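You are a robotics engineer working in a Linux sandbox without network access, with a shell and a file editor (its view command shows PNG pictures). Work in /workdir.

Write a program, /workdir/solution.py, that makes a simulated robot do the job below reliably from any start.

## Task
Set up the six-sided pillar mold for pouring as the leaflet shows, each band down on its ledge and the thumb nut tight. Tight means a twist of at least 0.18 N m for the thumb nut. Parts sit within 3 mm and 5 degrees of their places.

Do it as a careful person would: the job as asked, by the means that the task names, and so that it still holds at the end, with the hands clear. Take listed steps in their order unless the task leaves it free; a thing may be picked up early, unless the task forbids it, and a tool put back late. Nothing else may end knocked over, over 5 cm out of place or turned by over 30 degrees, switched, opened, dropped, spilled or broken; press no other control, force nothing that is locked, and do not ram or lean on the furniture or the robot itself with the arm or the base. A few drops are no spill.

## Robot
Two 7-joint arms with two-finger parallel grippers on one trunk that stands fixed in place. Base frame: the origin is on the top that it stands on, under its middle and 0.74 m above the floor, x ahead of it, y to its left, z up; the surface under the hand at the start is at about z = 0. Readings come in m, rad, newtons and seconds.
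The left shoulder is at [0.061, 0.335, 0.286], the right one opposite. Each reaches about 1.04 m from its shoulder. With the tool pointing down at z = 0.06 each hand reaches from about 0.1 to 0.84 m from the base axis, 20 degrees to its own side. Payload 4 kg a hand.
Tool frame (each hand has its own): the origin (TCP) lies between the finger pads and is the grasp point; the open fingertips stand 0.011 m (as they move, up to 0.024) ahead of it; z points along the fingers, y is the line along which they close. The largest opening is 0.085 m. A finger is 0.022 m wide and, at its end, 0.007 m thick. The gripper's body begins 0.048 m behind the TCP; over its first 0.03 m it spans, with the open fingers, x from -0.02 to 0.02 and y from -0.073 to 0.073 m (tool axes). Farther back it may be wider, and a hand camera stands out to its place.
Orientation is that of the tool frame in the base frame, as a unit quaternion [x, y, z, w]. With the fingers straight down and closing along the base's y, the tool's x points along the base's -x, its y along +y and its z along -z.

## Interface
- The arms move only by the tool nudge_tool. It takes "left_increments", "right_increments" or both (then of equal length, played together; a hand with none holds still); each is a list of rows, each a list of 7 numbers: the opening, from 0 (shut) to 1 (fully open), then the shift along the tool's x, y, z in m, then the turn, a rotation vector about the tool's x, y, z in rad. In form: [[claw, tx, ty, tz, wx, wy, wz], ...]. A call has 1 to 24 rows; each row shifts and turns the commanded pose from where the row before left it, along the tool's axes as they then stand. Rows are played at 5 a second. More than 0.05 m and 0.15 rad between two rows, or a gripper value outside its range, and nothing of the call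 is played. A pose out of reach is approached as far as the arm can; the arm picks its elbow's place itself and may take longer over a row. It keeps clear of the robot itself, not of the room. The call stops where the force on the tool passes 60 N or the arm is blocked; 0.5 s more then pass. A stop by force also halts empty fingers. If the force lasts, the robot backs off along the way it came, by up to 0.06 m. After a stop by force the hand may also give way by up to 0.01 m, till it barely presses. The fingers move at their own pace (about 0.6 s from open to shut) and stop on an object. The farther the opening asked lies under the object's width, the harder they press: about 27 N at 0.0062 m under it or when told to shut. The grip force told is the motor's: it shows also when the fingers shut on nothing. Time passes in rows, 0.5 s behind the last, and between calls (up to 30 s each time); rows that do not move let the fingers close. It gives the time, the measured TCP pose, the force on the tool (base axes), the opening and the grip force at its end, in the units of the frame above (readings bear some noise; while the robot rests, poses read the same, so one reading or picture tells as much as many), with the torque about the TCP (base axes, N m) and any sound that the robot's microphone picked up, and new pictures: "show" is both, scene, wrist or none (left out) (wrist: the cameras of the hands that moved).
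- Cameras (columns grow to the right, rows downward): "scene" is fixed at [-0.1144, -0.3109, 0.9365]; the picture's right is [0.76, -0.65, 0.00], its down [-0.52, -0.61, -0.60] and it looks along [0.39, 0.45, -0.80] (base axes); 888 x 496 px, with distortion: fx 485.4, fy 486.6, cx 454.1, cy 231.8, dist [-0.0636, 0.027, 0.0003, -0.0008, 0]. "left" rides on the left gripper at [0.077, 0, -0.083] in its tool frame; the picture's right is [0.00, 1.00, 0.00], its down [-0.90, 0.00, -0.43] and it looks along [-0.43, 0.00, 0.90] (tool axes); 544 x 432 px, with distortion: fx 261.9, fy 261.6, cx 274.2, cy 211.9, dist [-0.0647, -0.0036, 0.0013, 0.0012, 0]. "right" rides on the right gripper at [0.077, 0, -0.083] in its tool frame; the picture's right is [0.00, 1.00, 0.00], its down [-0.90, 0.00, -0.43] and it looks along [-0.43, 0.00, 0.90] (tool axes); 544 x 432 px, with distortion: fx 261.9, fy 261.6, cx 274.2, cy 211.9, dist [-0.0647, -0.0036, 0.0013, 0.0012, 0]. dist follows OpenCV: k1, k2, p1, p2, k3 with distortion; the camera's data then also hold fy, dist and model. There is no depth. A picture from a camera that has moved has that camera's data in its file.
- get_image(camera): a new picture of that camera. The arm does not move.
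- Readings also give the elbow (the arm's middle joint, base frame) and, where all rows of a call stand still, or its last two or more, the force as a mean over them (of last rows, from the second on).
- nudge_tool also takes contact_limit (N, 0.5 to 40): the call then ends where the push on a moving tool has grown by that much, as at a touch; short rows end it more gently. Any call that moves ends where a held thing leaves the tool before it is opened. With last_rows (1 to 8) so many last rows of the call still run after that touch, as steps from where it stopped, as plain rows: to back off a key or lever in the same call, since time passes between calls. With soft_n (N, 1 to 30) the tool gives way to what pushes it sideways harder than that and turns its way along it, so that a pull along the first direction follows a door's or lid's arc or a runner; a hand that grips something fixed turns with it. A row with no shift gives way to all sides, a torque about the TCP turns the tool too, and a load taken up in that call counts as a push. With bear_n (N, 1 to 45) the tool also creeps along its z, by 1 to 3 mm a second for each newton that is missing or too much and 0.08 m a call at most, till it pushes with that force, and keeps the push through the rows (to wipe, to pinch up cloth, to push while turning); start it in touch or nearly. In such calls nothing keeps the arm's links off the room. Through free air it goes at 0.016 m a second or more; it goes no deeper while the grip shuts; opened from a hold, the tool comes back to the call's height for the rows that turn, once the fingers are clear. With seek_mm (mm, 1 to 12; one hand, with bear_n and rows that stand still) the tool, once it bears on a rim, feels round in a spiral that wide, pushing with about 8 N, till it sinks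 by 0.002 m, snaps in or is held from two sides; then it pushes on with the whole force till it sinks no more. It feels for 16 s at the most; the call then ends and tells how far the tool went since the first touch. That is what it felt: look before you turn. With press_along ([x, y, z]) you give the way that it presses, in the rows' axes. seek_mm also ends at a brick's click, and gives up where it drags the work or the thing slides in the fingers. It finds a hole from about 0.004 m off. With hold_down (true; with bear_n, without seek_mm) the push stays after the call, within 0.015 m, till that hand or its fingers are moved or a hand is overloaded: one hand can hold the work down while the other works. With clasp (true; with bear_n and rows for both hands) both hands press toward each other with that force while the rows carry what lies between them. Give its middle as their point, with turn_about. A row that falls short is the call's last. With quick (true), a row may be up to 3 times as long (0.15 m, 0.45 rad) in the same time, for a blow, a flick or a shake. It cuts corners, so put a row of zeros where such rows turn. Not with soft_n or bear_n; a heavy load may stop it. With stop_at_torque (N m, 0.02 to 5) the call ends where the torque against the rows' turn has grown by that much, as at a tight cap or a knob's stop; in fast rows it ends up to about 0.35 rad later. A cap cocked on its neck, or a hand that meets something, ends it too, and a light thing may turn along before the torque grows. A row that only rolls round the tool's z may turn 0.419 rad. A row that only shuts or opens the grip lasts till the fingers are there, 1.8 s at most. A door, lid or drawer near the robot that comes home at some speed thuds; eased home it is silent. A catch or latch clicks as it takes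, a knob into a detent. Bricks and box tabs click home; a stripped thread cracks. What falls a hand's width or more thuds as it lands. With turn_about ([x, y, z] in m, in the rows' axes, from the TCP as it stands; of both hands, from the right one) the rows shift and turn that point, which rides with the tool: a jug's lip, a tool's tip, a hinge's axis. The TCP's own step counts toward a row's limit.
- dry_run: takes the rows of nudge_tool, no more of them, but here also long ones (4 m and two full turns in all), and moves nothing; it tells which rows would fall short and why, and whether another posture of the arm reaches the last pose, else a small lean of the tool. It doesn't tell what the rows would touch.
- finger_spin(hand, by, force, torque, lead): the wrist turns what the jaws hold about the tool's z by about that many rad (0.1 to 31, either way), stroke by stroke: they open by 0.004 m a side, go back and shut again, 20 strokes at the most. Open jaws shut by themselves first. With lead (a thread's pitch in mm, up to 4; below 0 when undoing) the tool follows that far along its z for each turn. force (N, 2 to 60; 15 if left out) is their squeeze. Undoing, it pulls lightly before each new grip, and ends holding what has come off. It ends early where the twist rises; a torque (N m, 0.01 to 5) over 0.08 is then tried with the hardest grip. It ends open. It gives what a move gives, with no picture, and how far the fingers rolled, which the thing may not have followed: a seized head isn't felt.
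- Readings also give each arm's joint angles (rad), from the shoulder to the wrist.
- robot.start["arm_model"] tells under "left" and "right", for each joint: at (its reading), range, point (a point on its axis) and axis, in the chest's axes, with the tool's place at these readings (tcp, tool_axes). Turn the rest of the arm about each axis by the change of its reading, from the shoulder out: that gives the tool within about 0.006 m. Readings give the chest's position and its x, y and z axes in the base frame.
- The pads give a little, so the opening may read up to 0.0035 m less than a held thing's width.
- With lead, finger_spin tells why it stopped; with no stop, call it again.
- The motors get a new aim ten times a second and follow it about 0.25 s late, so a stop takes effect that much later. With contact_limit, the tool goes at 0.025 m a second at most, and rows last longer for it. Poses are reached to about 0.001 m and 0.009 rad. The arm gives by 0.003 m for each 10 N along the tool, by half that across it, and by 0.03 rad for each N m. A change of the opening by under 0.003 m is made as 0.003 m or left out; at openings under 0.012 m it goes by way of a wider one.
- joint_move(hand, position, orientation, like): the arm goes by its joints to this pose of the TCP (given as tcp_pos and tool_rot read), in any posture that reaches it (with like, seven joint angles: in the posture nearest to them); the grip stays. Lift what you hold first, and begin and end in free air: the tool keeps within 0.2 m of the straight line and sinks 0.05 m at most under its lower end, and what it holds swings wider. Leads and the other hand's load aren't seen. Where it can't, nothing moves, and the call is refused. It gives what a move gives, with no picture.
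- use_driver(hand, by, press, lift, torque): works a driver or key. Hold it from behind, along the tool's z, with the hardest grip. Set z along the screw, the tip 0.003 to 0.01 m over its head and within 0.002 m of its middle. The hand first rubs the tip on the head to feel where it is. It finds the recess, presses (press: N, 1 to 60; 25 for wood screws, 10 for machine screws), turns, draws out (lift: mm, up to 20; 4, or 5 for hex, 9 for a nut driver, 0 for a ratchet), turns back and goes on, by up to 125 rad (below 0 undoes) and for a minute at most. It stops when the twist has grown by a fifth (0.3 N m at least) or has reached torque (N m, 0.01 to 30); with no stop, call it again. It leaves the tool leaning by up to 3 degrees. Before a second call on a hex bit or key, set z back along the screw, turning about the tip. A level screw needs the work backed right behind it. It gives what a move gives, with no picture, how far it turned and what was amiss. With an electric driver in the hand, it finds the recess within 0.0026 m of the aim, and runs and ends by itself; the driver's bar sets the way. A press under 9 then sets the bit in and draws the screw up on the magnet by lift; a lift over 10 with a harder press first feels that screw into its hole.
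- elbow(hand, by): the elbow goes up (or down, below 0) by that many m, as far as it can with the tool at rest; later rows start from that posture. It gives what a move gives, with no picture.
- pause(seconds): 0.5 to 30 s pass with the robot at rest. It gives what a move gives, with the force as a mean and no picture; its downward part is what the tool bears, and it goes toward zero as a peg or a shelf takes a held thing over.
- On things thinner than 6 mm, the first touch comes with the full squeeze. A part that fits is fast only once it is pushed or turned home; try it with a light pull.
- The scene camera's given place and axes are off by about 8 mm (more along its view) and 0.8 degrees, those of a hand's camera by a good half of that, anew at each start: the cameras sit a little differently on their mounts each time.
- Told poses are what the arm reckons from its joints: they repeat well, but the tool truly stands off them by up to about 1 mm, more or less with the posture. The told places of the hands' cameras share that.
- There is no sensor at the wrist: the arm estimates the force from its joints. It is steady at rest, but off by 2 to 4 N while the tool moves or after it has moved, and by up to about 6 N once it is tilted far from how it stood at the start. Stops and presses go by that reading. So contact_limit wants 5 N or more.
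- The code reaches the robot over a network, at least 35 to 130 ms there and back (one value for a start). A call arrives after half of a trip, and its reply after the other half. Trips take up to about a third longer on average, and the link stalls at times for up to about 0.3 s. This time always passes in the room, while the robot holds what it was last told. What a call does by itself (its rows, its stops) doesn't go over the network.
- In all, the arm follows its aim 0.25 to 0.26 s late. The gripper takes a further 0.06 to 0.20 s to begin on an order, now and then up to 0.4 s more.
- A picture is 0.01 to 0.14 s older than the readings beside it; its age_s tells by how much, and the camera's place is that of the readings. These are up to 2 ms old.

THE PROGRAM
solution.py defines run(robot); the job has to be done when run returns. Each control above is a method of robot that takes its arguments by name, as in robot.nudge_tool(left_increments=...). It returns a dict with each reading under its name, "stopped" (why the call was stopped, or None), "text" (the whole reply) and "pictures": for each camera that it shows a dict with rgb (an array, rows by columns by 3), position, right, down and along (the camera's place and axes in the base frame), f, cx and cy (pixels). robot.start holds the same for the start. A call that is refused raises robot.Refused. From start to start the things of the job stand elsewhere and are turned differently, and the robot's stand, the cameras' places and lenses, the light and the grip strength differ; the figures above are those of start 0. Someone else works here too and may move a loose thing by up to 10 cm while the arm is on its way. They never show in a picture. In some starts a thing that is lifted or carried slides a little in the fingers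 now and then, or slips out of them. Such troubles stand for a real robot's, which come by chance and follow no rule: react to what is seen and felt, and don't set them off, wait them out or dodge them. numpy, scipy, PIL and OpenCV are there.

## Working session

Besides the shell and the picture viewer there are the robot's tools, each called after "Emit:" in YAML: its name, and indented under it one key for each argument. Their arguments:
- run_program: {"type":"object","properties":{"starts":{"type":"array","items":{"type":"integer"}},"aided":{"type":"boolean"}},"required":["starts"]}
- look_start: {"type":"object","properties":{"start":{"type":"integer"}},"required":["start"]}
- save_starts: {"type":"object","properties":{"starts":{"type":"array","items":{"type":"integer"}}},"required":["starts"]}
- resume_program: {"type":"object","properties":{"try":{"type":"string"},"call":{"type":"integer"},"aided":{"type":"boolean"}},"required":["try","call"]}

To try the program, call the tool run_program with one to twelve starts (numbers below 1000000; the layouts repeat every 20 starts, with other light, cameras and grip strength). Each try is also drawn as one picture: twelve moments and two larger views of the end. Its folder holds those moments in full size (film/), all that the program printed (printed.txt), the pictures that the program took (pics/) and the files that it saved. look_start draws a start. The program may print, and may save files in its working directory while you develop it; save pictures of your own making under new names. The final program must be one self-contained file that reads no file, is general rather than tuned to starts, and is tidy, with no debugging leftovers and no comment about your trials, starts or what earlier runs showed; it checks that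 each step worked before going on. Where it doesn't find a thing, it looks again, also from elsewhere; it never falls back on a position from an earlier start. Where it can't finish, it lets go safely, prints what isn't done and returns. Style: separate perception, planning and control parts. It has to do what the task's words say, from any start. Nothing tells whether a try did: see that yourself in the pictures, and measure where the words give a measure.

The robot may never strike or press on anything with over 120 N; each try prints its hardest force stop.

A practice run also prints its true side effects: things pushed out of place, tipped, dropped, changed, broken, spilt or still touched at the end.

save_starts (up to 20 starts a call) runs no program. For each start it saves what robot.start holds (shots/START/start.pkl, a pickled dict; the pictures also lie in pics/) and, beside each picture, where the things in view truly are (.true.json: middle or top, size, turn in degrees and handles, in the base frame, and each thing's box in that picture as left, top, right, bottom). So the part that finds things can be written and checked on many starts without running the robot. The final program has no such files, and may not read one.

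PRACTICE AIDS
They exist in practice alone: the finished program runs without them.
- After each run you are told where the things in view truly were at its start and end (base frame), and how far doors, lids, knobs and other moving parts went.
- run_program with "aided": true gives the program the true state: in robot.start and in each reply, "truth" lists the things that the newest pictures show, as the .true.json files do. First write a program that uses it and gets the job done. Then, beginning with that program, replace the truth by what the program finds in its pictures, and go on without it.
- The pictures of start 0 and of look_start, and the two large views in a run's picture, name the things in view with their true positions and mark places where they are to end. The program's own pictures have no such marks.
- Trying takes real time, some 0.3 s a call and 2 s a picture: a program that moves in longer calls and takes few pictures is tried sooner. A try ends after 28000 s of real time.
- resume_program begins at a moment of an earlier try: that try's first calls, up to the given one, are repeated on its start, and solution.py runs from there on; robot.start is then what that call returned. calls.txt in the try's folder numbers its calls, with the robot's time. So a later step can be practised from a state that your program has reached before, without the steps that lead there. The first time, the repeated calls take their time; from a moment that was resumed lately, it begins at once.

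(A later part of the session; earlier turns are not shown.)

```bash
cd /workdir; cat src/40_planning.py
```

```text
# ======================================================================================
# Planning
# ======================================================================================

HEADROOM = 0.155    # whatever travels sideways stays this high, above all loose parts
STRADDLE = 0.0125   # an opening that passes the pin


class Arm:
    """The reach of one arm, taken as a shoulder, a raised elbow and a wrist."""

    NEAREST, FARTHEST = 0.255, 0.720
    MOST_TWIST, MOST_BEND = 2.6, 1.9

    def __init__(self, start, side):
        model = start["arm_model"][side]
        points = np.array(model["point"])
        self.side = side
        self.outward = 1.0 if side == "left" else -1.0
        self.shoulder = start["chest position"] + points[1] @ np.array(start["chest axes"])
        self.upper, self.fore = norm(points[3] - points[1]), norm(points[5] - points[3])
        self.hand = norm(model["tcp"] - points[5])
        self.pedestal = post(0.058, self.shoulder[2] + 0.06, 0.0, *self.shoulder[:2])
        self.rest = tool_pose((0.35, 0.51 * self.outward, 0.42), 0.5 * self.outward)

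    def wrist(self, T):
        return T[..., :3, 3] - self.hand * T[..., :3, 2]

    def elbow(self, T):
        span = self.wrist(T) - self.shoulder
        length, ahead = norm(span)[..., None], unit(span)
        along = (self.upper ** 2 - self.fore ** 2 + length ** 2) / (2 * length)
        rise = np.sqrt(np.maximum(self.upper ** 2 - along ** 2, 0))
        return self.shoulder + along * ahead + rise * unit(UP - ahead * ahead[..., 2:])

    def bearing(self, T):
        span = self.wrist(T) - self.shoulder
        return np.arctan2(span[..., 1], span[..., 0])

    def strain(self, T, with_twist=True):
        """Near 0 for an easy pose, over 1 for one that is out of reach."""
        span, y, z = self.wrist(T) - self.shoulder, T[..., :3, 1], T[..., :3, 2]
        forearm, across = unit(self.wrist(T) - self.elbow(T)), unit(np.cross(span, UP))
        sideways, straightness = dot(across, z), dot(forearm, z)
        untwisted = across - (sideways / (1 + straightness))[..., None] * (forearm + z)
        twist = np.arctan2(dot(np.cross(untwisted, y), z), dot(untwisted, y))
        stretch = (2 * norm(span) - self.NEAREST - self.FARTHEST) / (self.FARTHEST - self.NEAREST)
        return np.max([np.abs(stretch), np.arccos(np.clip(straightness, -1, 1)) / self.MOST_BEND,
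                       with_twist * (np.abs(twist) + 1.5 * np.abs(sideways)) / self.MOST_TWIST], axis=0)

    def eased(self, T, elbow_ahead=False):
        """The pose moved level, to or from the shoulder, until it is well in reach."""
        span = self.wrist(T) - self.shoulder
        least = max((self.NEAREST + 0.01) ** 2 - span[2] ** 2,
                    elbow_ahead * (self.fore ** 2 - (span[2] - self.upper) ** 2), 0.01)
        most = max((self.FARTHEST - 0.015) ** 2 - span[2] ** 2, least)
        radius = norm(span[:2])
        return shift(*span[:2] * (np.clip(radius, least ** 0.5, most ** 0.5) / radius - 1)) @ T

    def balls(self, poses):
        """Balls along the forearm and the upper arm's far half, for each pose."""
        elbow, wrist = self.elbow(poses), self.wrist(poses)
        centres = [elbow + t * (wrist - elbow) for t in np.linspace(0, 1, 6)]
        centres += [elbow + t * (self.shoulder - elbow) for t in (0.17, 0.33, 0.5)]
        return np.stack(centres, 1), np.full(len(centres), 0.062)

    def blocks(self, T, elbow):
        """This arm as an obstacle to the other."""
        return [self.pedestal, rod(self.shoulder, elbow, 0.06), rod(elbow, self.wrist(T), 0.06),
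                rod(self.wrist(T), T[:3, 3], 0.06), Block(T, 0.07, 0.035, 0.045, -0.2, 0.0)]


def clearance(centres, radii, blocks):
    """The least gap between balls and blocks, for each pose."""
    gaps = [np.min(block.distance(centres) - radii, axis=-1) for block in blocks]
    return np.min(gaps, axis=0) if gaps else np.full(len(centres), np.inf)


def hand_clearance(arm, poses, opening, blocks, load=None):
    """The least gap of the arm, its hand and its load to the blocks, for each pose."""
    poses = np.reshape(poses, (-1, 4, 4))
    pads, rest = hand_balls(round(opening, 3))
    balls = np.concatenate([pads, rest])
    if load:
        points = apply(load.T, load.kind.solid.sample(0.015)[0])
        balls = np.concatenate([balls, np.pad(points, ((0, 0), (0, 1)))])
    return np.min([clearance(apply(poses, balls[:, :3]), balls[:, 3], blocks + [arm.pedestal]),
                   clearance(*arm.balls(poses), blocks),
                   np.min(apply(poses, rest[:, :3])[..., 2] - rest[:, 3], axis=-1)], axis=0)


def lowest_point(T, opening, load=None):
    balls = np.concatenate(hand_balls(round(opening, 3)))
    low = np.min(apply(T, balls[:, :3])[:, 2] - balls[:, 3])
    return min(low, apply(T @ load.T, load.kind.solid.triangles)[..., 2].min()) if load else low


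def plan_route(arm, start, twist, goal, opening, blocks, load=None):
    """Poses that lead up from the start, across and down to the goal, or None.

    The hand turns the way round that its wrist allows: twist is how far it is turned now.
    """
    angles, last = tool_angles(start), tool_angles(goal)
    twist += wrap(angles[0] - arm.bearing(start) - twist)
    last[0] = angles[0] + wrap(arm.bearing(goal) - arm.bearing(start)) + wrap(last[0] - arm.bearing(goal)) - twist
    rises = [HEADROOM - lowest_point(T, opening, load) + T[2, 3] for T in (start, goal)]
    at_ends = hand_clearance(arm, [start, goal], opening, blocks, load).min()
    detours = [[]] + [[(x, y * arm.outward)] for x, y in ((0.33, 0.10), (0.27, 0.0), (0.45, 0.15), (0.36, 0.30))]
    best, best_gap = None, 0.0
    for detour, elbow_ahead, more in itertools.product(detours, (True, False), (0.0, 0.05, 0.10, 0.16, 0.22)):
        heights = [max(T[2, 3], max(rises) + more) for T in (start, goal)]
        corners = np.array([(*start[:2, 3], heights[0]), *[(*xy, max(heights)) for xy in detour],
                            (*goal[:2, 3], heights[1])])
        lengths = np.concatenate([[0], np.cumsum(norm(np.diff(corners, axis=0)) + 1e-6)])
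        count = int(max(lengths[-1] / 0.035, np.abs(last - angles).sum() / 0.13)) + 2
        across = [arm.eased(tool_pose([np.interp(t * lengths[-1], lengths, c) for c in corners.T],
                                      *(angles + t * (last - angles))), elbow_ahead)
                  for t in np.linspace(0, 1, count)]
        route = [T for A, B in zip([start] + across, across + [goal]) if max(gap(A, B)) > 1e-4 for T in line(A, B)]
        if not route:
            return [goal]
        if arm.strain(np.array(route), False).max() > max(1.0, arm.strain(start, False)) + 0.01:
            continue
        gaps = hand_clearance(arm, route, opening, blocks, load)
        room = np.minimum(*[at_ends + 0.3 * norm(np.array(route)[:, :3, 3] - T[:3, 3]) for T in (start, goal)])
        if np.all(gaps >= np.minimum(0.03, room - 0.002)):
            return route
        if gaps.min() > best_gap:
            best, best_gap = route, gaps.min()
    return best


def survey_poses(arm, round_number):
    """Poses high over the table from which the hand's camera sees its half of the work; others each round."""
    places = [(0.36, 0.38, 90), (0.56, 0.34, 90), (0.56, 0.10, 60), (0.40, 0.14, 20), (0.21, 0.06, 0),
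              (0.36, 0.20, -100), (0.55, 0.02, -110)]
    dx, dy, turned = ((0, 0, 0), (-0.04, 0.06, -25), (0.03, 0.03, 20), (-0.02, -0.04, 10))[round_number % 4]
    poses = [tool_pose((x + dx, (y + dy) * arm.outward, 0.35), (yaw + turned) * arm.outward * DEG)
             for x, y, yaw in places]
    return [T for T in map(arm.eased, poses) if hand_clearance(arm, T, OPEN, MAST)[0] > 0.02]


def raised(T, height):
    return shift(z=height) @ T


def drawn_out(T, opening, height):
    """The tool pose moved up, in the plane of its pads, until the whole hand is over a height."""
    way = UP - T[:3, 1] * T[2, 1]
    return shift(*way / way[2] * max(0.0, height - lowest_point(T, opening))) @ T


def tool_at_rest(load, spot):
    """The tool pose that sets a held part on the table, or as near to it as the fingertips allow."""
    T = spot @ inverse(load.T)
    return raised(T, max(0.0, 0.001 - lowest_point(T, load.hold.width)))


def quarter_turns(T):
    """How far a part is from standing upright."""
    return round(lean_of(T) / (np.pi / 2))


@dataclass(eq=False)
class Grasp:
    """A way to take a thing: which arm, how the thing will sit in the tool, how wide to open."""

    arm: Arm
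    load: Thing
    opening: float

    @property
    def thing(self):
        return self.load.origin

    @property
    def pick(self):
        return self.thing.T @ inverse(self.load.T)

    @property
    def near(self):
        """The pose from which the open fingers come down."""
        return drawn_out(self.pick, self.opening, self.thing.top + 0.015)

    @property
    def overlook(self):
        """A pose over all parts from which the camera sees the thing and what is round it."""
        yaw, tilt, _ = tool_angles(self.pick)
        T = tool_pose(self.pick[:3, 3], yaw, np.clip(tilt, -25 * DEG, 25 * DEG))
        return self.arm.eased(raised(T, max(HEADROOM, self.thing.top + 0.03) + 0.01 - lowest_point(T, OPEN)))


def awkwardness(T):
    """The cost of a tool pose that leans, or whose fingers close along a slant."""
    lean = lean_of(T @ FINGERS_DOWN)
    return 4 * lean + 2 * lean ** 2 + 4 * abs(T[2, 1])


def cost_of(option):
    return option[0]


class Planner:
    """Chooses grasps, seats, resting spots and viewpoints that the arms reach freely."""

    TILTS = np.array([0, 8, -8, 16, -16, 24, -24, 36, -36, 46, -46, -58]) * DEG
    MOST_SLANT = 0.55       # of the line along which the fingers close
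    MOST_HOVER = 0.008      # of a part that is let go because the fingertips have reached the table
    TURNING = 20.0          # the cost of each quarter turn that a part still needs

    def __init__(self, arms, scene):
        self.arms, self.scene = arms, scene
        self.shunned = []   # tool poses that did not work out

    def obstacles(self, arm, things=None):
        other, = [each for each in self.arms if each is not arm]
        unseen = [] if self.scene.leaflet else [Block(np.eye(4), 2.0, 2.0, 0.0, 0.0, 0.29)]
        things = self.scene.things if things is None else things
        return (MAST + unseen + other.blocks(other.rest, other.elbow(other.rest))
                + [block for thing in things for block in thing.blocks])

    def effort(self, arm, poses):
        """The cost of standing at these poses; infinite if one is out of reach."""
        strain = arm.strain(np.array(poses)).max()
        shunned = sum(each is arm and np.all(np.less(gap(T, poses[0]), (0.03, 0.1))) for each, T in self.shunned)
        return np.inf if strain > 1 else strain ** 6 + awkwardness(poses[0]) + 3 * shunned

    def crowding(self, arm, poses, opening, blocks, load=None):
        """The cost of passing close to things; infinite if it is too close."""
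        room = hand_clearance(arm, poses, opening, blocks, load).min()
        return np.inf if room < 0.004 else 2 * max(0.0, 1 - room / 0.02) ** 2

    def seats(self, kind):
        """The poses, in the foot's frame, in which a part is at home."""
        halves = [part for part in self.scene.built if part.kind is HALF]
        if kind is HALF and halves:
            yaws = [SIXTH * round(yaw_of(halves[0].T) / SIXTH) + np.pi]
        else:
            yaws = np.arange(6) * SIXTH
        centre = self.scene.pin_tip[:2] if kind in (SEAL, CAP, NUT) else (0, 0)
        return [shift(*centre, kind.seat) @ turn(yaw) for yaw in yaws]

    def over_mold(self, kind):
        """The height of a part's underside at which it clears what is built."""
        return max(kind.entry, 0.142 if self.scene.built else 0.0) + 0.014

    def seat_for(self, arm, load):
        """(cost, seat) of the easiest way to put a held part in."""
        kind, scene, options = load.kind, self.scene, []
        for seat in self.seats(kind) if load.hold.true else []:
            poses = [scene.foot.T @ raised(seat, height - kind.seat) @ inverse(load.T)
                     for height in np.linspace(kind.release, self.over_mold(kind), 4)]
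            if lean_of(poses[0] @ FINGERS_DOWN) <= kind.most_tilt + 3 * DEG:
                options.append((self.effort(arm, poses), seat, poses))
        best, blocks = (np.inf, None), [block for part in scene.mold for block in part.blocks]
        for cost, seat, poses in sorted(options, key=cost_of):
            if cost < best[0] and hand_clearance(arm, poses, load.hold.width, blocks).min() > 0:
                others = [thing for thing in scene.screens + scene.loose if thing is not load.origin]
                cost += self.crowding(arm, poses, load.hold.let_go_opening, self.obstacles(arm, others))
                best = min(best, (cost, seat), key=cost_of)
        return best

    def grasps(self, thing):
        """(cost, grasp) for each way in which an arm reaches a thing, cheapest first."""
        kind, found = thing.kind, []
        for hold, side, tilt in itertools.product(kind.holds, (1, -1), self.TILTS):
            x, y, z = side * thing.T[:3, :3] @ hold.closing
            if abs(z) > self.MOST_SLANT:
                continue
            T = tool_pose(apply(thing.T, hold.point), np.arctan2(x, -y), tilt, -np.arcsin(z))
            deep = T @ shift(z=PAD_DEPTH - fingertip(hold.width))
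            T = drawn_out(deep, hold.width, 0.0028)
            links = hand_balls(round(hold.width + 0.012, 3))[1]
            if gap(T, deep)[0] > 0.0095 or clearance(apply(T, links[None, :, :3]), links[:, 3], thing.blocks) < 0.001:
                continue
            for arm, (margin, haste) in itertools.product(self.arms, ((0.024, 0.0), (0.012, 0.5))):
                grasp = Grasp(arm, Thing(kind, inverse(T) @ thing.T, hold, thing), min(OPEN, hold.width + margin))
                found.append((self.effort(arm, [T, grasp.near]) + haste + 100 * gap(T, deep)[0], grasp))
        return sorted((option for option in found if option[0] < np.inf), key=cost_of)

    def approach(self, grasp):
        """The cost of how closely the open hand passes other things on its way to a grasp."""
        others = [thing for thing in self.scene.things if thing is not grasp.thing]
        arm, blocks = grasp.arm, self.obstacles(grasp.arm, others)
        above = arm.eased(drawn_out(grasp.near, OPEN, HEADROOM))
        poses = line(above, grasp.near) + line(grasp.near, grasp.pick, 0.015)
        return (self.crowding(arm, poses, grasp.opening, blocks)
                + self.crowding(arm, [grasp.overlook, above, raised(above, 0.08)], OPEN, blocks))

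    def cheapest(self, thing, onward, at_least=lambda load: 0.0):
        """(cost, grasp) of the best grasp, given what onward(arm, load) says the rest will cost."""
        best = (np.inf, None)
        options = [(cost + at_least(grasp.load), cost, grasp) for cost, grasp in self.grasps(thing)]
        for bound, cost, grasp in sorted(options, key=cost_of):
            if bound >= best[0]:
                break
            crowding = self.approach(grasp)
            if bound + crowding < best[0]:
                best = min(best, (cost + crowding + onward(grasp.arm, grasp.load)[0], grasp), key=cost_of)
        return best

    def grasp_for(self, things):
        """The best grasp of one of these things: to put it in, or else to set it down in a better way."""
        def setting_down(load):
            return min((cost for cost, _ in self.stances(load)), default=np.inf) + 0.8

        _, grasp = min((self.cheapest(thing, self.seat_for) for thing in things), key=cost_of)
        return grasp or min((self.cheapest(thing, self.spot_for, setting_down) for thing in things), key=cost_of)[1]

    def grasp_to_turn(self, nut):
        """The easiest upright grasp of the nut on the mold, or None."""
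        others = self.scene.screens + self.scene.loose
        upright = [grasp for _, grasp in self.grasps(Thing(NUT, shift(*nut.T[:3, 3])))
                   if lean_of(grasp.pick @ FINGERS_DOWN) < DEG]
        return next((grasp for grasp in upright
                     if self.crowding(grasp.arm, [grasp.pick], OPEN, self.obstacles(grasp.arm, others)) < np.inf), None)

    def spots(self, load):
        """Free places on the table before the robot, the roomiest first."""
        grid = np.array(list(itertools.product(np.arange(0.2, 0.63, 0.03), np.arange(-0.36, 0.37, 0.03), [0.005])))
        blocks = self.obstacles(self.arms[0], [thing for thing in self.scene.things if thing is not load.origin])
        room = clearance(grid[:, None], 0.0, blocks)
        merit = np.minimum(room, 0.11) - 0.15 * norm(grid[:, :2] - (0.36, 0.0))
        spots = []
        for i in np.argsort(-merit):
            if room[i] > 0.06 and all(norm(grid[i, :2] - spot) > 0.05 for spot in spots):
                spots.append(grid[i, :2])
        return spots

    def stances(self, load):
        """(cost, rest) for the ways in which the hand can leave a held part on the table, cheapest first."""
        links, found = hand_balls(round(load.hold.width, 3))[1], []
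        for rest in load.kind.rests:
            options = []
            for T in (rest @ twin for twin in load.kind.twins):
                tool = tool_at_rest(load, T)
                hover = gap(tool @ load.T, T)[0]
                if (abs(tool[2, 1]) < self.MOST_SLANT and tool[2, 2] < 0.1 and hover < self.MOST_HOVER
                        and np.min(apply(tool, links[:, :3])[:, 2] - links[:, 3]) > 0.006):
                    options.append((awkwardness(tool) + 300 * hover + self.TURNING * quarter_turns(T), T))
            found += [min(options, key=cost_of)] if options else []
        return sorted(found, key=cost_of)

    def leads_on(self, thing):
        """Whether a part that was set down could next be put in, or be turned nearer to upright."""
        def onward(grasp):
            if quarter_turns(thing.T):
                return any(quarter_turns(T) < quarter_turns(thing.T) for _, T in self.stances(grasp.load))
            return self.seat_for(grasp.arm, grasp.load)[1] is not None

        return any(onward(grasp) and self.approach(grasp) < np.inf for _, grasp in self.grasps(thing))

    def placings(self, arm, load, stance):
        """(cost, pose) for the easiest ways to set a held part down so, at one free place after another."""
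        blocks = self.obstacles(arm, [thing for thing in self.scene.things if thing is not load.origin])
        for spot in self.spots(load):
            options = []
            for yaw in np.arange(12) * SIXTH / 2:
                T = shift(*spot) @ turn(yaw) @ stance
                poses = [raised(tool_at_rest(load, T), height) for height in (0.0, 0.05, 0.1)]
                options.append((self.effort(arm, poses[:2]), T, poses))
            for cost, T, poses in sorted(options, key=cost_of)[:4]:
                if cost < np.inf and hand_clearance(arm, poses[0], load.hold.width, blocks, load)[0] > 0.004:
                    cost += self.crowding(arm, poses, load.hold.let_go_opening, blocks)
                    if cost < np.inf:
                        yield cost, T

    def spot_for(self, arm, load):
        """(cost, pose) of a rest on the table from which a held part can be taken anew and brought on."""
        for _, stance in self.stances(load):
            for cost, T in itertools.islice(self.placings(arm, load, stance), 5):
                with self.scene.supposing(load.origin, Thing(load.kind, T)) as thing:
                    if self.leads_on(thing):
                        return cost + self.TURNING * quarter_turns(T), T
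        return np.inf, None

    def any_spot(self, arm, load):
        """Some rest on the table for a held part, or None."""
        return next((T for _, stance in self.stances(load) for _, T in self.placings(arm, load, stance)), None)

    def views(self, arm, point, height, count, yaw_now):
        """Up to count poses from which a hand's camera sees a point from different sides."""
        bearing, blocks, options = arm.bearing(tool_pose(point, 0.0)), self.obstacles(arm), []
        for twist in np.linspace(-2.2, 2.2, 11):
            for tilt in (0.2, 0.0, -0.25):
                T = tool_pose(point, bearing + twist, tilt) @ shift(z=-(height - point[2]) / np.cos(tilt))
                if gap(T, arm.eased(T))[0] < 0.05:
                    T = arm.eased(T)
                if arm.strain(T) < 1 and hand_clearance(arm, T, OPEN, blocks)[0] > 0.025:
                    options.append((twist, T))
                    break
        chosen, now = [], wrap(yaw_now - bearing)
        while options and len(chosen) < count:
            apart = [min([abs(twist - other) for other, _ in chosen] + [0.7 * count]) for twist, _ in options]
            chosen.append(options.pop(np.argmax(np.array(apart) - [0.1 * abs(twist - now) for twist, _ in options])))
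            now = chosen[-1][0]
        return [T for _, T in chosen]

    def push_on_seal(self, tilts, heights):
        """(arm, turn of the tool) for fingertips that straddle the pin and follow it down between two heights."""
        others, options = self.scene.screens + self.scene.loose + [self.scene.foot], []
        pin = self.scene.mold[1].blocks
        for arm, tilt, yaw in itertools.product(self.arms, tilts, np.arange(24) * SIXTH / 4):
            R = tool_pose((0, 0, 0), yaw, tilt)
            poses = [self.fingers_on_pin(R, height) for height in np.linspace(min(heights), 0.175, 6)]
            options.append((self.effort(arm, poses), arm, R, poses))
        best = (np.inf, None, None)
        for cost, arm, R, poses in sorted(options, key=cost_of):
            if cost < best[0] and hand_clearance(arm, poses, STRADDLE, pin).min() > 0.002:
                cost += self.crowding(arm, poses, STRADDLE, self.obstacles(arm, others))
                best = min(best, (cost, arm, R), key=cost_of)
        return best[1:]

    def fingers_on_pin(self, R, height):
        """The tool pose, turned as R, whose fingertips' lowest part is on the pin's axis at a height."""
        corner = (PAD_HALF_WIDTH * np.clip(-10 * R[2, 0], -1, 1), 0.0, fingertip(STRADDLE))
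        axis = apply(self.scene.foot.T, (*self.scene.pin_tip[:2], height))
        return shift(*axis - apply(R, corner)) @ R
```

```bash
cd /workdir; cat src/50_control.py
```

```text
# ======================================================================================
# Control
# ======================================================================================

CLOSE_BESIDE = np.array([(0.0, 0.0)] + [(radius * np.cos(a), radius * np.sin(a))
                                        for radius in (0.001, 0.002) for a in np.array([0, 3, 1, 4, 2, 5]) * SIXTH])


class Setback(Exception):
    """A move did not work out. The job goes on from what the cameras then show."""


class Hand:
    """Moves one arm and reads its sensors."""

    def __init__(self, robot, readings, arm, mount):
        self.robot, self.readings, self.arm, self.mount = robot, readings, arm, mount
        self.side = arm.side
        self.asked = OPEN   # the opening that the rows carry
        self.load = None

    def reading(self, name):
        return np.array(self.readings[f"{self.side}_{name}"])

    @property
    def pose(self):
        return pose(self.reading("tcp_pos"), Rotation.from_quat(self.reading("tool_rot")).as_rotvec())

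    @property
    def opening(self):
        return float(self.reading("opening"))

    @property
    def twist(self):
        joints = self.reading("joint angles")
        return -self.arm.outward * (joints[6] + joints[4] * np.cos(joints[5]))

    @property
    def load_height(self):
        return (self.pose @ self.load.T)[2, 3]

    def call(self, control, **arguments):
        try:
            reply = getattr(self.robot, control)(**arguments)
        except self.robot.Refused as refusal:
            raise Setback(f"{control} was refused: {refusal}")
        self.readings.update(reply)
        return reply

    def play(self, steps, **options):
        """Plays steps given in the tool's frame, up to a stop. Returns the last reply."""
        rows = [[self.asked / OPEN, *map(float, step[:3, 3]), *map(float, rotvec_of(step))] for step in steps]
        for first in range(0, len(rows), 24):
            reply = self.call("nudge_tool", **{f"{self.side}_increments": rows[first:first + 24]}, **options)
            if reply["stopped"]:
                break
        return reply

    def follow(self, poses, **options):
        """Goes through poses. Returns why it was stopped, if it was."""
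        return self.play([inverse(A) @ B for A, B in zip([self.pose] + poses, poses)], **options)["stopped"]

    def travel(self, poses):
        stopped = self.follow(poses)
        if stopped:
            raise Setback(f"the {self.side} hand was stopped: {stopped}")

    def settle(self, goal, within=0.3 * MM):
        """Goes straight to a pose close by and corrects what is left of the error."""
        for _ in range(4):
            distance, angle = gap(self.pose, goal)
            if distance + 0.08 * angle < within + 0.15 * MM:
                break
            self.travel(line(self.pose, goal, 0.025, 0.1))
        distance, angle = gap(self.pose, goal)
        if distance > within + 2 * MM or angle > 3 * DEG:
            raise Setback(f"the {self.side} hand did not get to its place")

    def feel(self, goal, force):
        """Goes straight towards a pose until something resists with a force."""
        for _ in range(4):
            before = self.pose
            stopped = self.follow(line(before, goal, 0.005, 0.05), contact_limit=force)
            if not stopped or gap(before, self.pose)[0] < 2.5 * MM or gap(self.pose, goal)[0] < 3.5 * MM:
                break

    def bear_down(self, force, circling=0.0):
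        """Presses straight down with a force, and meanwhile goes round a small level circle."""
        turns = np.linspace(0, 4 * np.pi, 13)
        path = [shift(circling * np.cos(a), circling * np.sin(a)) @ self.pose for a in turns] + [self.pose]
        self.follow(path, bear_n=force, press_along=[float(x) for x in -self.pose[2, :3]])

    def lift(self, height):
        if height > 0:
            self.follow(line(self.pose, raised(self.pose, height), 0.015))

    def grip(self, opening):
        self.asked = opening
        self.play([np.eye(4)] * 2)

    def raise_elbow(self):
        if norm(self.arm.elbow(self.pose) - self.reading("elbow")) > 0.1:
            self.call("elbow", hand=self.side, by=0.3)

    def look(self):
        reply = self.play([np.eye(4)], show="wrist")
        return Picture(reply["pictures"][self.side], self.pose, self.mount, self.opening, self.load)

    def torque_after_roll(self, angle, **options):
        """Rolls the tool, and tells the torque about the upright at the end of that."""
        self.play([turn(angle / 2)] * 2, **options)
        return self.reading("torque")[2]


class Crew:
    """Both hands, of which one works while the other waits out of the way, and their cameras."""

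    def __init__(self, robot):
        self.scene, readings = Scene(), dict(robot.start)
        arms = [Arm(robot.start, side) for side in ("left", "right")]
        self.hands = {arm: Hand(robot, readings, arm, self.scene.mounts[arm.side]) for arm in arms}
        self.planner = Planner(arms, self.scene)
        self.hand = None
        self.surveys = 0

    @property
    def holder(self):
        return next((hand for hand in self.hands.values() if hand.load), None)

    def go(self, goal):
        """Takes the working hand to a pose by a free way."""
        hand = self.hand
        other, = [each for each in self.hands.values() if each is not hand]
        blocks = self.planner.obstacles(hand.arm) + other.arm.blocks(other.pose, other.reading("elbow"))
        route = plan_route(hand.arm, hand.pose, hand.twist, goal, max(hand.opening, hand.asked), blocks, hand.load)
        try:
            if route is None:
                raise Setback(f"the {hand.side} hand has no free way")
            hand.travel(route)
            hand.raise_elbow()
            hand.settle(goal, 3 * MM)
        except Setback:
            self.planner.shunned.append((hand.arm, goal))
            raise

    def back_off(self):
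        """Draws the working hand straight up, clear of all parts."""
        hand = self.hand
        if hand:
            if not hand.load and hand.opening < STRADDLE:
                hand.grip(STRADDLE)
            hand.lift(HEADROOM - lowest_point(hand.pose, hand.opening, hand.load))
            if not hand.load:
                hand.asked = OPEN

    def park(self):
        if self.hand:
            self.go(self.hand.arm.rest)
            self.hand = None

    def use(self, arm):
        if self.hand is not self.hands[arm]:
            self.park()
        self.hand = self.hands[arm]
        return self.hand

    def get_ready(self):
        for hand in self.hands.values():
            hand.lift(0.35 - hand.pose[2, 3])
        for hand in sorted(self.hands.values(), key=lambda hand: -abs(hand.pose[1, 3])):
            self.use(hand.arm)
        self.park()

    def look_from(self, arm, poses):
        pictures = []
        for T in poses:
            self.use(arm)
            self.go(T)
            pictures.append(self.hand.look())
        return pictures

    def look_at(self, point, height, count):
        """Pictures of a point from different sides, by the working hand or else by the other."""
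        arms = sorted(self.hands, key=lambda arm: self.hands[arm] is not self.hand)
        views = {arm: self.planner.views(arm, point, height, count, tool_angles(self.hands[arm].pose)[0])
                 for arm in arms}
        arm = max(arms, key=lambda arm: len(views[arm]))
        return self.look_from(arm, views[arm])

    def look_round(self):
        """Pictures of the whole table, each time from other places."""
        self.surveys += 1
        return [picture for arm in self.hands for picture in self.look_from(arm, survey_poses(arm, self.surveys - 1))]


class Job(Crew):
    """The steps of the leaflet, each checked before the next begins."""

    MOVES = 30              # allowed for each step
    TWIST_ASKED = 0.30      # N m
    TWIST_NEEDED = 0.21     # the task's 0.18 and the scatter of the mean reading
    STEADYING = 7.0         # N; pressing down keeps the foot from turning with the nut

    def __init__(self, robot):
        super().__init__(robot)
        self.placed = None      # the seat of a part that was left on the mold but is not yet checked
        self.lost = None        # (kind, where it was last seen)
        self.refusals = 0       # how often the held part did not go in
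        self.twist = 0.0        # the last that the nut was measured to take

    def run(self):
        try:
            self.get_ready()
            for step, kind in enumerate(ORDER):
                self.build_in(kind, step)
        except Setback as setback:
            print(f"Giving up: {setback}.")
        finally:
            self.withdraw()
        left = ORDER[len(self.scene.built):]
        print("Not done: " + ", ".join(kind.name for kind in left) if left else "The mold is set up.")

    def build_in(self, kind, step):
        for _ in range(self.MOVES):
            try:
                self.next_move(kind)
            except Setback as setback:
                print(f"Setback: {setback}.")
                self.back_off()
            if len(self.scene.built) > step:
                return
        raise Setback(f"the {kind.name} could not be built in")

    def next_move(self, kind):
        """Makes the one move that brings a step forward from the state that it is in."""
        if not self.scene.foot:
            self.survey()
        elif self.holder:
            self.deliver(self.use(self.holder.arm))
        elif self.placed is not None:
            self.inspect(kind)
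        elif self.lost:
            self.search()
        elif self.scene.loose_of(kind):
            self.take(kind)
        else:
            self.survey()

    def withdraw(self):
        """Puts down what is still held and takes the hands away."""
        for _ in range(4):
            try:
                if self.holder:
                    self.use(self.holder.arm)
                    self.set_down(None)
                return self.park()
            except Setback:
                self.back_off()

    # ---- Finding things ----

    def survey(self):
        """Looks over the whole table for the leaflet, the foot and the parts that are still loose."""
        scene = self.scene
        pictures = self.look_round()
        if not scene.leaflet:
            scene.find_leaflet(pictures)
        scene.find_foot(pictures)
        if not scene.foot:
            raise Setback("the foot is not to be seen")
        wanted, scene.loose = ORDER[len(scene.built) + bool(self.holder or self.placed is not None):], []
        if scene.calibrated:
            scene.fallen.add(ORDER[len(scene.built)])
            for thing in scene.find_parts(pictures, wanted):
                if thing.kind in scene.fallen or quarter_turns(thing.T):
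                    self.look_closely(thing)
            return
        for arm in reversed(self.hands):
            pictures += self.look_from(arm, self.planner.views(arm, scene.foot.middle, 0.2, 3, 0.0))
        scene.calibrate(pictures)
        scene.find_parts(pictures, wanted)
        scene.adjust(pictures, [scene.foot] + [thing for thing in scene.loose if thing.kind is not HALF])

    def lose(self, kind, point, message):
        self.lost = kind, point
        self.scene.fallen.add(kind)
        raise Setback(message)

    def search(self):
        """Looks for a lost part round the place where it was last seen, and else everywhere."""
        (kind, point), self.lost, scene = self.lost, None, self.scene
        if norm((point - scene.foot.middle)[:2]) < 0.04:
            pictures = self.look_at_mold()
            for seat in self.planner.seats(kind)[:6 if kind is HALF else 1]:
                if scene.find_on_mold(pictures, kind, seat):
                    self.placed = seat
                    return
        pictures = self.look_at(point * (1, 1, 0), 0.28, 4)
        wanted = [kind] + scene.drop_strays(pictures, point, 0.18)
        scene.fallen.update(wanted)
        found = scene.find_parts(pictures, wanted, nearby(point, 0.2)) if pictures else []
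        if not all([self.look_closely(thing) for thing in found]) or len(found) < len(wanted):
            self.survey()

    def look_closely(self, thing):
        """Finds out from close by how a part lies that may have fallen. Returns whether it is there."""
        scene = self.scene
        pictures = self.look_at(thing.middle, 0.18, 3)
        if not pictures:
            return True
        scene.loose.remove(thing)
        found = scene.find_parts(pictures, [thing.kind], nearby(thing.middle, 0.09))
        for thing in found:
            scene.settle_pose(pictures, thing)
        return bool(found)

    def look_at_mold(self):
        return self.look_at(apply(self.scene.foot.T, (0, 0, 0.07)), 0.19, 2)

    # ---- Taking a part ----

    def hover_over(self, kind):
        """Brings a hand over a loose part of this kind. Returns the grasp for it as it now lies, and the picture."""
        scene = self.scene
        for _ in range(4):
            grasp = self.planner.grasp_for(scene.loose_of(kind))
            if not grasp:
                scene.loose = [thing for thing in scene.loose if thing.kind is not kind]
                raise Setback(f"there is no way to take the {kind.name}")
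            hand, planned = self.use(grasp.arm), grasp.pick
            self.go(grasp.overlook)
            picture = hand.look()
            if not scene.look_for([picture], grasp.thing):
                scene.loose.remove(grasp.thing)
                self.lose(kind, grasp.thing.middle, f"the {kind.name} is not where it was")
            scene.check_round(picture, grasp.thing)
            if np.all(np.less(gap(planned, grasp.pick), (0.008, 8 * DEG))) and self.planner.approach(grasp) < np.inf:
                return grasp, picture
        raise Setback(f"the {kind.name} does not stay in its place")

    def take(self, kind):
        grasp, overview = self.hover_over(kind)
        hand, thing, scene = self.hand, grasp.thing, self.scene
        hand.asked = grasp.opening
        self.go(grasp.near)
        picture = hand.look()
        if not scene.track([picture], thing):
            raise Setback(f"the {kind.name} does not show between the fingers")
        scene.track([picture, overview], thing)
        hand.settle(grasp.near)
        hand.feel(grasp.pick, 10)
        if hand.pose[2, 3] > grasp.pick[2, 3] + 2.5 * MM:
            self.planner.shunned.append((hand.arm, grasp.pick))
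            raise Setback(f"the fingers met something above the {kind.name}")
        hand.settle(grasp.pick, 0.6 * MM)
        x, _, z = (inverse(hand.pose) @ grasp.pick)[:3, 3]
        hold = grasp.load.hold
        hand.grip(hold.grip_opening)
        if not hold.least_opening < hand.opening < hold.width + 0.004:
            self.planner.shunned.append((hand.arm, grasp.pick))
            scene.loose.remove(thing)
            hand.grip(grasp.opening)
            self.lose(kind, thing.middle, f"the fingers did not close on the {kind.name} as they should")
        scene.loose.remove(thing)
        hand.load, self.refusals = Thing(kind, shift(x, 0, z) @ grasp.load.T, hold, thing), 0
        hand.lift(0.03)
        self.check_load()

    def check_load(self):
        """Looks how the part sits in the working hand. Returns the picture, and whether the part shows in it."""
        hand, load = self.hand, self.hand.load
        picture = hand.look()
        if hand.opening <= load.hold.least_opening:
            hand.load = None
            self.lose(load.kind, apply(hand.pose, load.middle), f"the {load.kind.name} is not in the hand")
        return picture, self.scene.track_load(picture, load)

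    def let_go(self):
        """Opens the fingers and draws them up clear."""
        hand, load = self.hand, self.hand.load
        thing, hand.load = Thing(load.kind, hand.pose @ load.T), None
        hand.grip(load.hold.let_go_opening)
        top = max(each.top for each in [thing] + self.scene.mold if norm((each.middle - thing.middle)[:2]) < 0.04)
        hand.follow(line(hand.pose, drawn_out(hand.pose, hand.opening, top + 0.015), 0.015))
        hand.asked = OPEN

    def set_down(self, spot):
        """Leaves the held part on the table in this pose, or else in any."""
        hand, load = self.hand, self.hand.load
        spot = self.planner.any_spot(hand.arm, load) if spot is None else spot
        if spot is None:
            raise Setback(f"there is no place for the {load.kind.name}")
        try:
            self.go(raised(tool_at_rest(load, spot), 0.03))
            self.check_load()
            goal = tool_at_rest(load, spot)
            hand.settle(raised(goal, 0.008), 0.6 * MM)
            hand.feel(raised(goal, -0.003), 8)
            if hand.pose[2, 3] > goal[2, 3] + 0.006:
                raise Setback(f"the {load.kind.name} met something above the table")
        except Setback:
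            self.planner.shunned.append((hand.arm, tool_at_rest(load, spot)))
            raise
        self.let_go()
        self.scene.loose.append(Thing(load.kind, spot))

    # ---- Putting a part in ----

    def deliver(self, hand):
        """Puts the held part in, or sets it down to take it anew if that cannot be done as it is held."""
        kind = hand.load.kind
        if hand.opening <= hand.load.hold.least_opening:
            self.check_load()
        _, seat = self.planner.seat_for(hand.arm, hand.load)
        if seat is None or self.refusals:
            return self.set_down(self.planner.spot_for(hand.arm, hand.load)[1])
        self.put_in(seat)
        self.placed = seat
        if kind is NUT:
            self.tighten()
        self.let_go()
        if kind is SEAL:
            self.press_seal()

    def tool_for(self, seat, height, aside=(0.0, 0.0)):
        """The tool pose that has the held part over its seat, with its underside at a height."""
        load = self.hand.load
        return self.scene.foot.T @ seat @ shift(*aside, height - load.kind.seat) @ inverse(load.T)

    def aim(self):
        """Measures the held part and the foot in one picture."""
        picture, seen = self.check_load()
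        if not seen:
            self.refusals += 1
            raise Setback(f"the {self.hand.load.kind.name} does not show between the fingers")
        if not self.scene.track([picture], self.scene.foot):
            self.scene.forget_foot()
            raise Setback("the foot is not where it was")

    def put_in(self, seat):
        """Lowers the held part to where it is let go. If it meets a rim, it tries close beside."""
        hand, kind = self.hand, self.hand.load.kind
        outward = np.array([0.0, 0.004 if kind is HALF else 0.0])   # a half passes the seal's top at a distance
        self.go(self.tool_for(seat, self.planner.over_mold(kind), outward))
        self.aim()
        hand.settle(self.tool_for(seat, self.planner.over_mold(kind), outward), 0.8 * MM)
        for aside in CLOSE_BESIDE:
            hand.feel(self.tool_for(seat, kind.entry + 0.007, outward), 10)
            self.aim()
            hand.settle(self.tool_for(seat, kind.entry + 0.005, outward + aside))
            if kind is HALF:
                hand.feel(self.tool_for(seat, 0.0355, outward + aside), 10)
                if hand.load_height < 0.038:
                    hand.feel(self.tool_for(seat, 0.0345, 0.15 * outward + aside), 10)
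            if kind is not HALF or hand.load_height < 0.038:
                hand.feel(self.tool_for(seat, kind.release - 0.002, 0.08 * outward + aside), kind.push)
            if hand.load_height < kind.release + kind.slack:
                return
            print(f"The {kind.name} stopped {(hand.load_height - kind.release) / MM:.1f} mm high.")
            hand.lift(kind.entry + 0.007 - hand.load_height)
        self.refusals += 1
        raise Setback(f"the {kind.name} does not go in")

    def press_seal(self):
        """Slides the seal down the pin: with level fingertips at first, then leaning past the pin's top."""
        home = SEAL.seat + 0.024
        for tilts, top, end in (((0.0,), 0.168, 0.105), ((-30 * DEG, 30 * DEG), 0.112, home)):
            arm, R = self.planner.push_on_seal(tilts, (top, end))
            if not arm:
                raise Setback("there is no way to push the seal")
            hand = self.use(arm)
            self.go(raised(self.planner.fingers_on_pin(R, 0.168), 0.02))
            self.scene.track([hand.look()], self.scene.foot)
            hand.grip(STRADDLE)
            hand.settle(self.planner.fingers_on_pin(R, 0.172))
            goal = self.planner.fingers_on_pin(R, end)
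            for force, circling in ((25, 0.0012), (25, 0.0018), (32, 0.0022), (40, 0.0022), (45, 0.0015)):
                hand.follow(line(hand.pose, raised(goal, -0.003), 0.004), contact_limit=min(force, 40))
                print(f"seal push: {(hand.pose[2, 3] - goal[2, 3]) / MM:.1f} mm left", hand.reading("force"))
                if end == home and hand.pose[2, 3] < goal[2, 3] + 0.015:
                    hand.bear_down(force, circling)
                    print(f"seal bear: {(hand.pose[2, 3] - goal[2, 3]) / MM:.1f} mm left", hand.reading("force"))
                if hand.pose[2, 3] < goal[2, 3] + (0.002 if end == home else 0.006):
                    break
            hand.lift(0.012)
            hand.travel(line(hand.pose, self.planner.fingers_on_pin(R, 0.18), 0.02))
            hand.asked = OPEN

    def tighten(self):
        """Runs the nut between the fingers down, and measures the twist that it then takes."""
        hand = self.hand
        for _ in range(6):
            reply = hand.call("finger_spin", hand=hand.side, by=31, force=15, torque=self.TWIST_ASKED, lead=0.8)
            print("spin", reply["stopped"], hand.pose[2, 3], hand.opening)
            if reply["stopped"]:
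                break
        hand.grip(NUT.holds[0].let_go_opening)
        free = np.mean([hand.torque_after_roll(-0.12) for _ in range(8)])
        hand.grip(0.0)
        hand.torque_after_roll(0.12, bear_n=self.STEADYING)
        twists = []
        while len(twists) < 4 or len(twists) < 7 and np.mean(twists[-4:]) < self.TWIST_ASKED:
            twists.append(hand.torque_after_roll(0.12, bear_n=self.STEADYING) - free)
        self.twist = np.mean(twists[-5:])
        print(f"Twist on the nut: {self.twist:.2f} N m.", free, np.array(twists))

    def tighten_anew(self, nut):
        """Takes hold of the nut where it sits on the pin, and tightens it."""
        grasp = self.planner.grasp_to_turn(nut)
        if not grasp:
            raise Setback("there is no way to reach the thumb nut")
        hand = self.use(grasp.arm)
        self.go(grasp.near)
        hand.grip(grasp.opening)
        hand.feel(grasp.pick, 10)
        self.tighten()
        hand.grip(grasp.opening)
        self.back_off()

    def inspect(self, kind):
        """Checks by sight that the part left on the mold sits in its place, and counts it as built in."""
        scene, seat = self.scene, self.placed
        part = scene.find_on_mold(self.look_at_mold(), kind, seat)
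        if not part:
            self.placed = None
            self.lose(kind, scene.foot.middle, f"the {kind.name} does not show on the mold")
        error = inverse(scene.foot.T @ seat) @ part.T
        print(f"{kind.name}: {np.round(error[:3, 3] / MM, 1)} mm, {np.round(rotvec_of(error) / DEG, 1)} degrees")
        upright = lean_of(error) < 4 * DEG
        if kind is NUT and upright and (self.twist < self.TWIST_NEEDED or error[2, 3] >= kind.tolerance):
            self.twist = 0.0
            self.tighten_anew(part)
        elif upright and error[2, 3] < kind.tolerance:
            self.placed = None
            scene.built.append(Thing(kind, seat @ shift(*error[:2, 3]) @ turn(yaw_of(error))))
        elif kind is SEAL:
            self.press_seal()
        else:
            self.placed = None
            scene.loose.append(part)
            raise Setback(f"the {kind.name} is not seated")


def run(robot):
    Job(robot).run()
```

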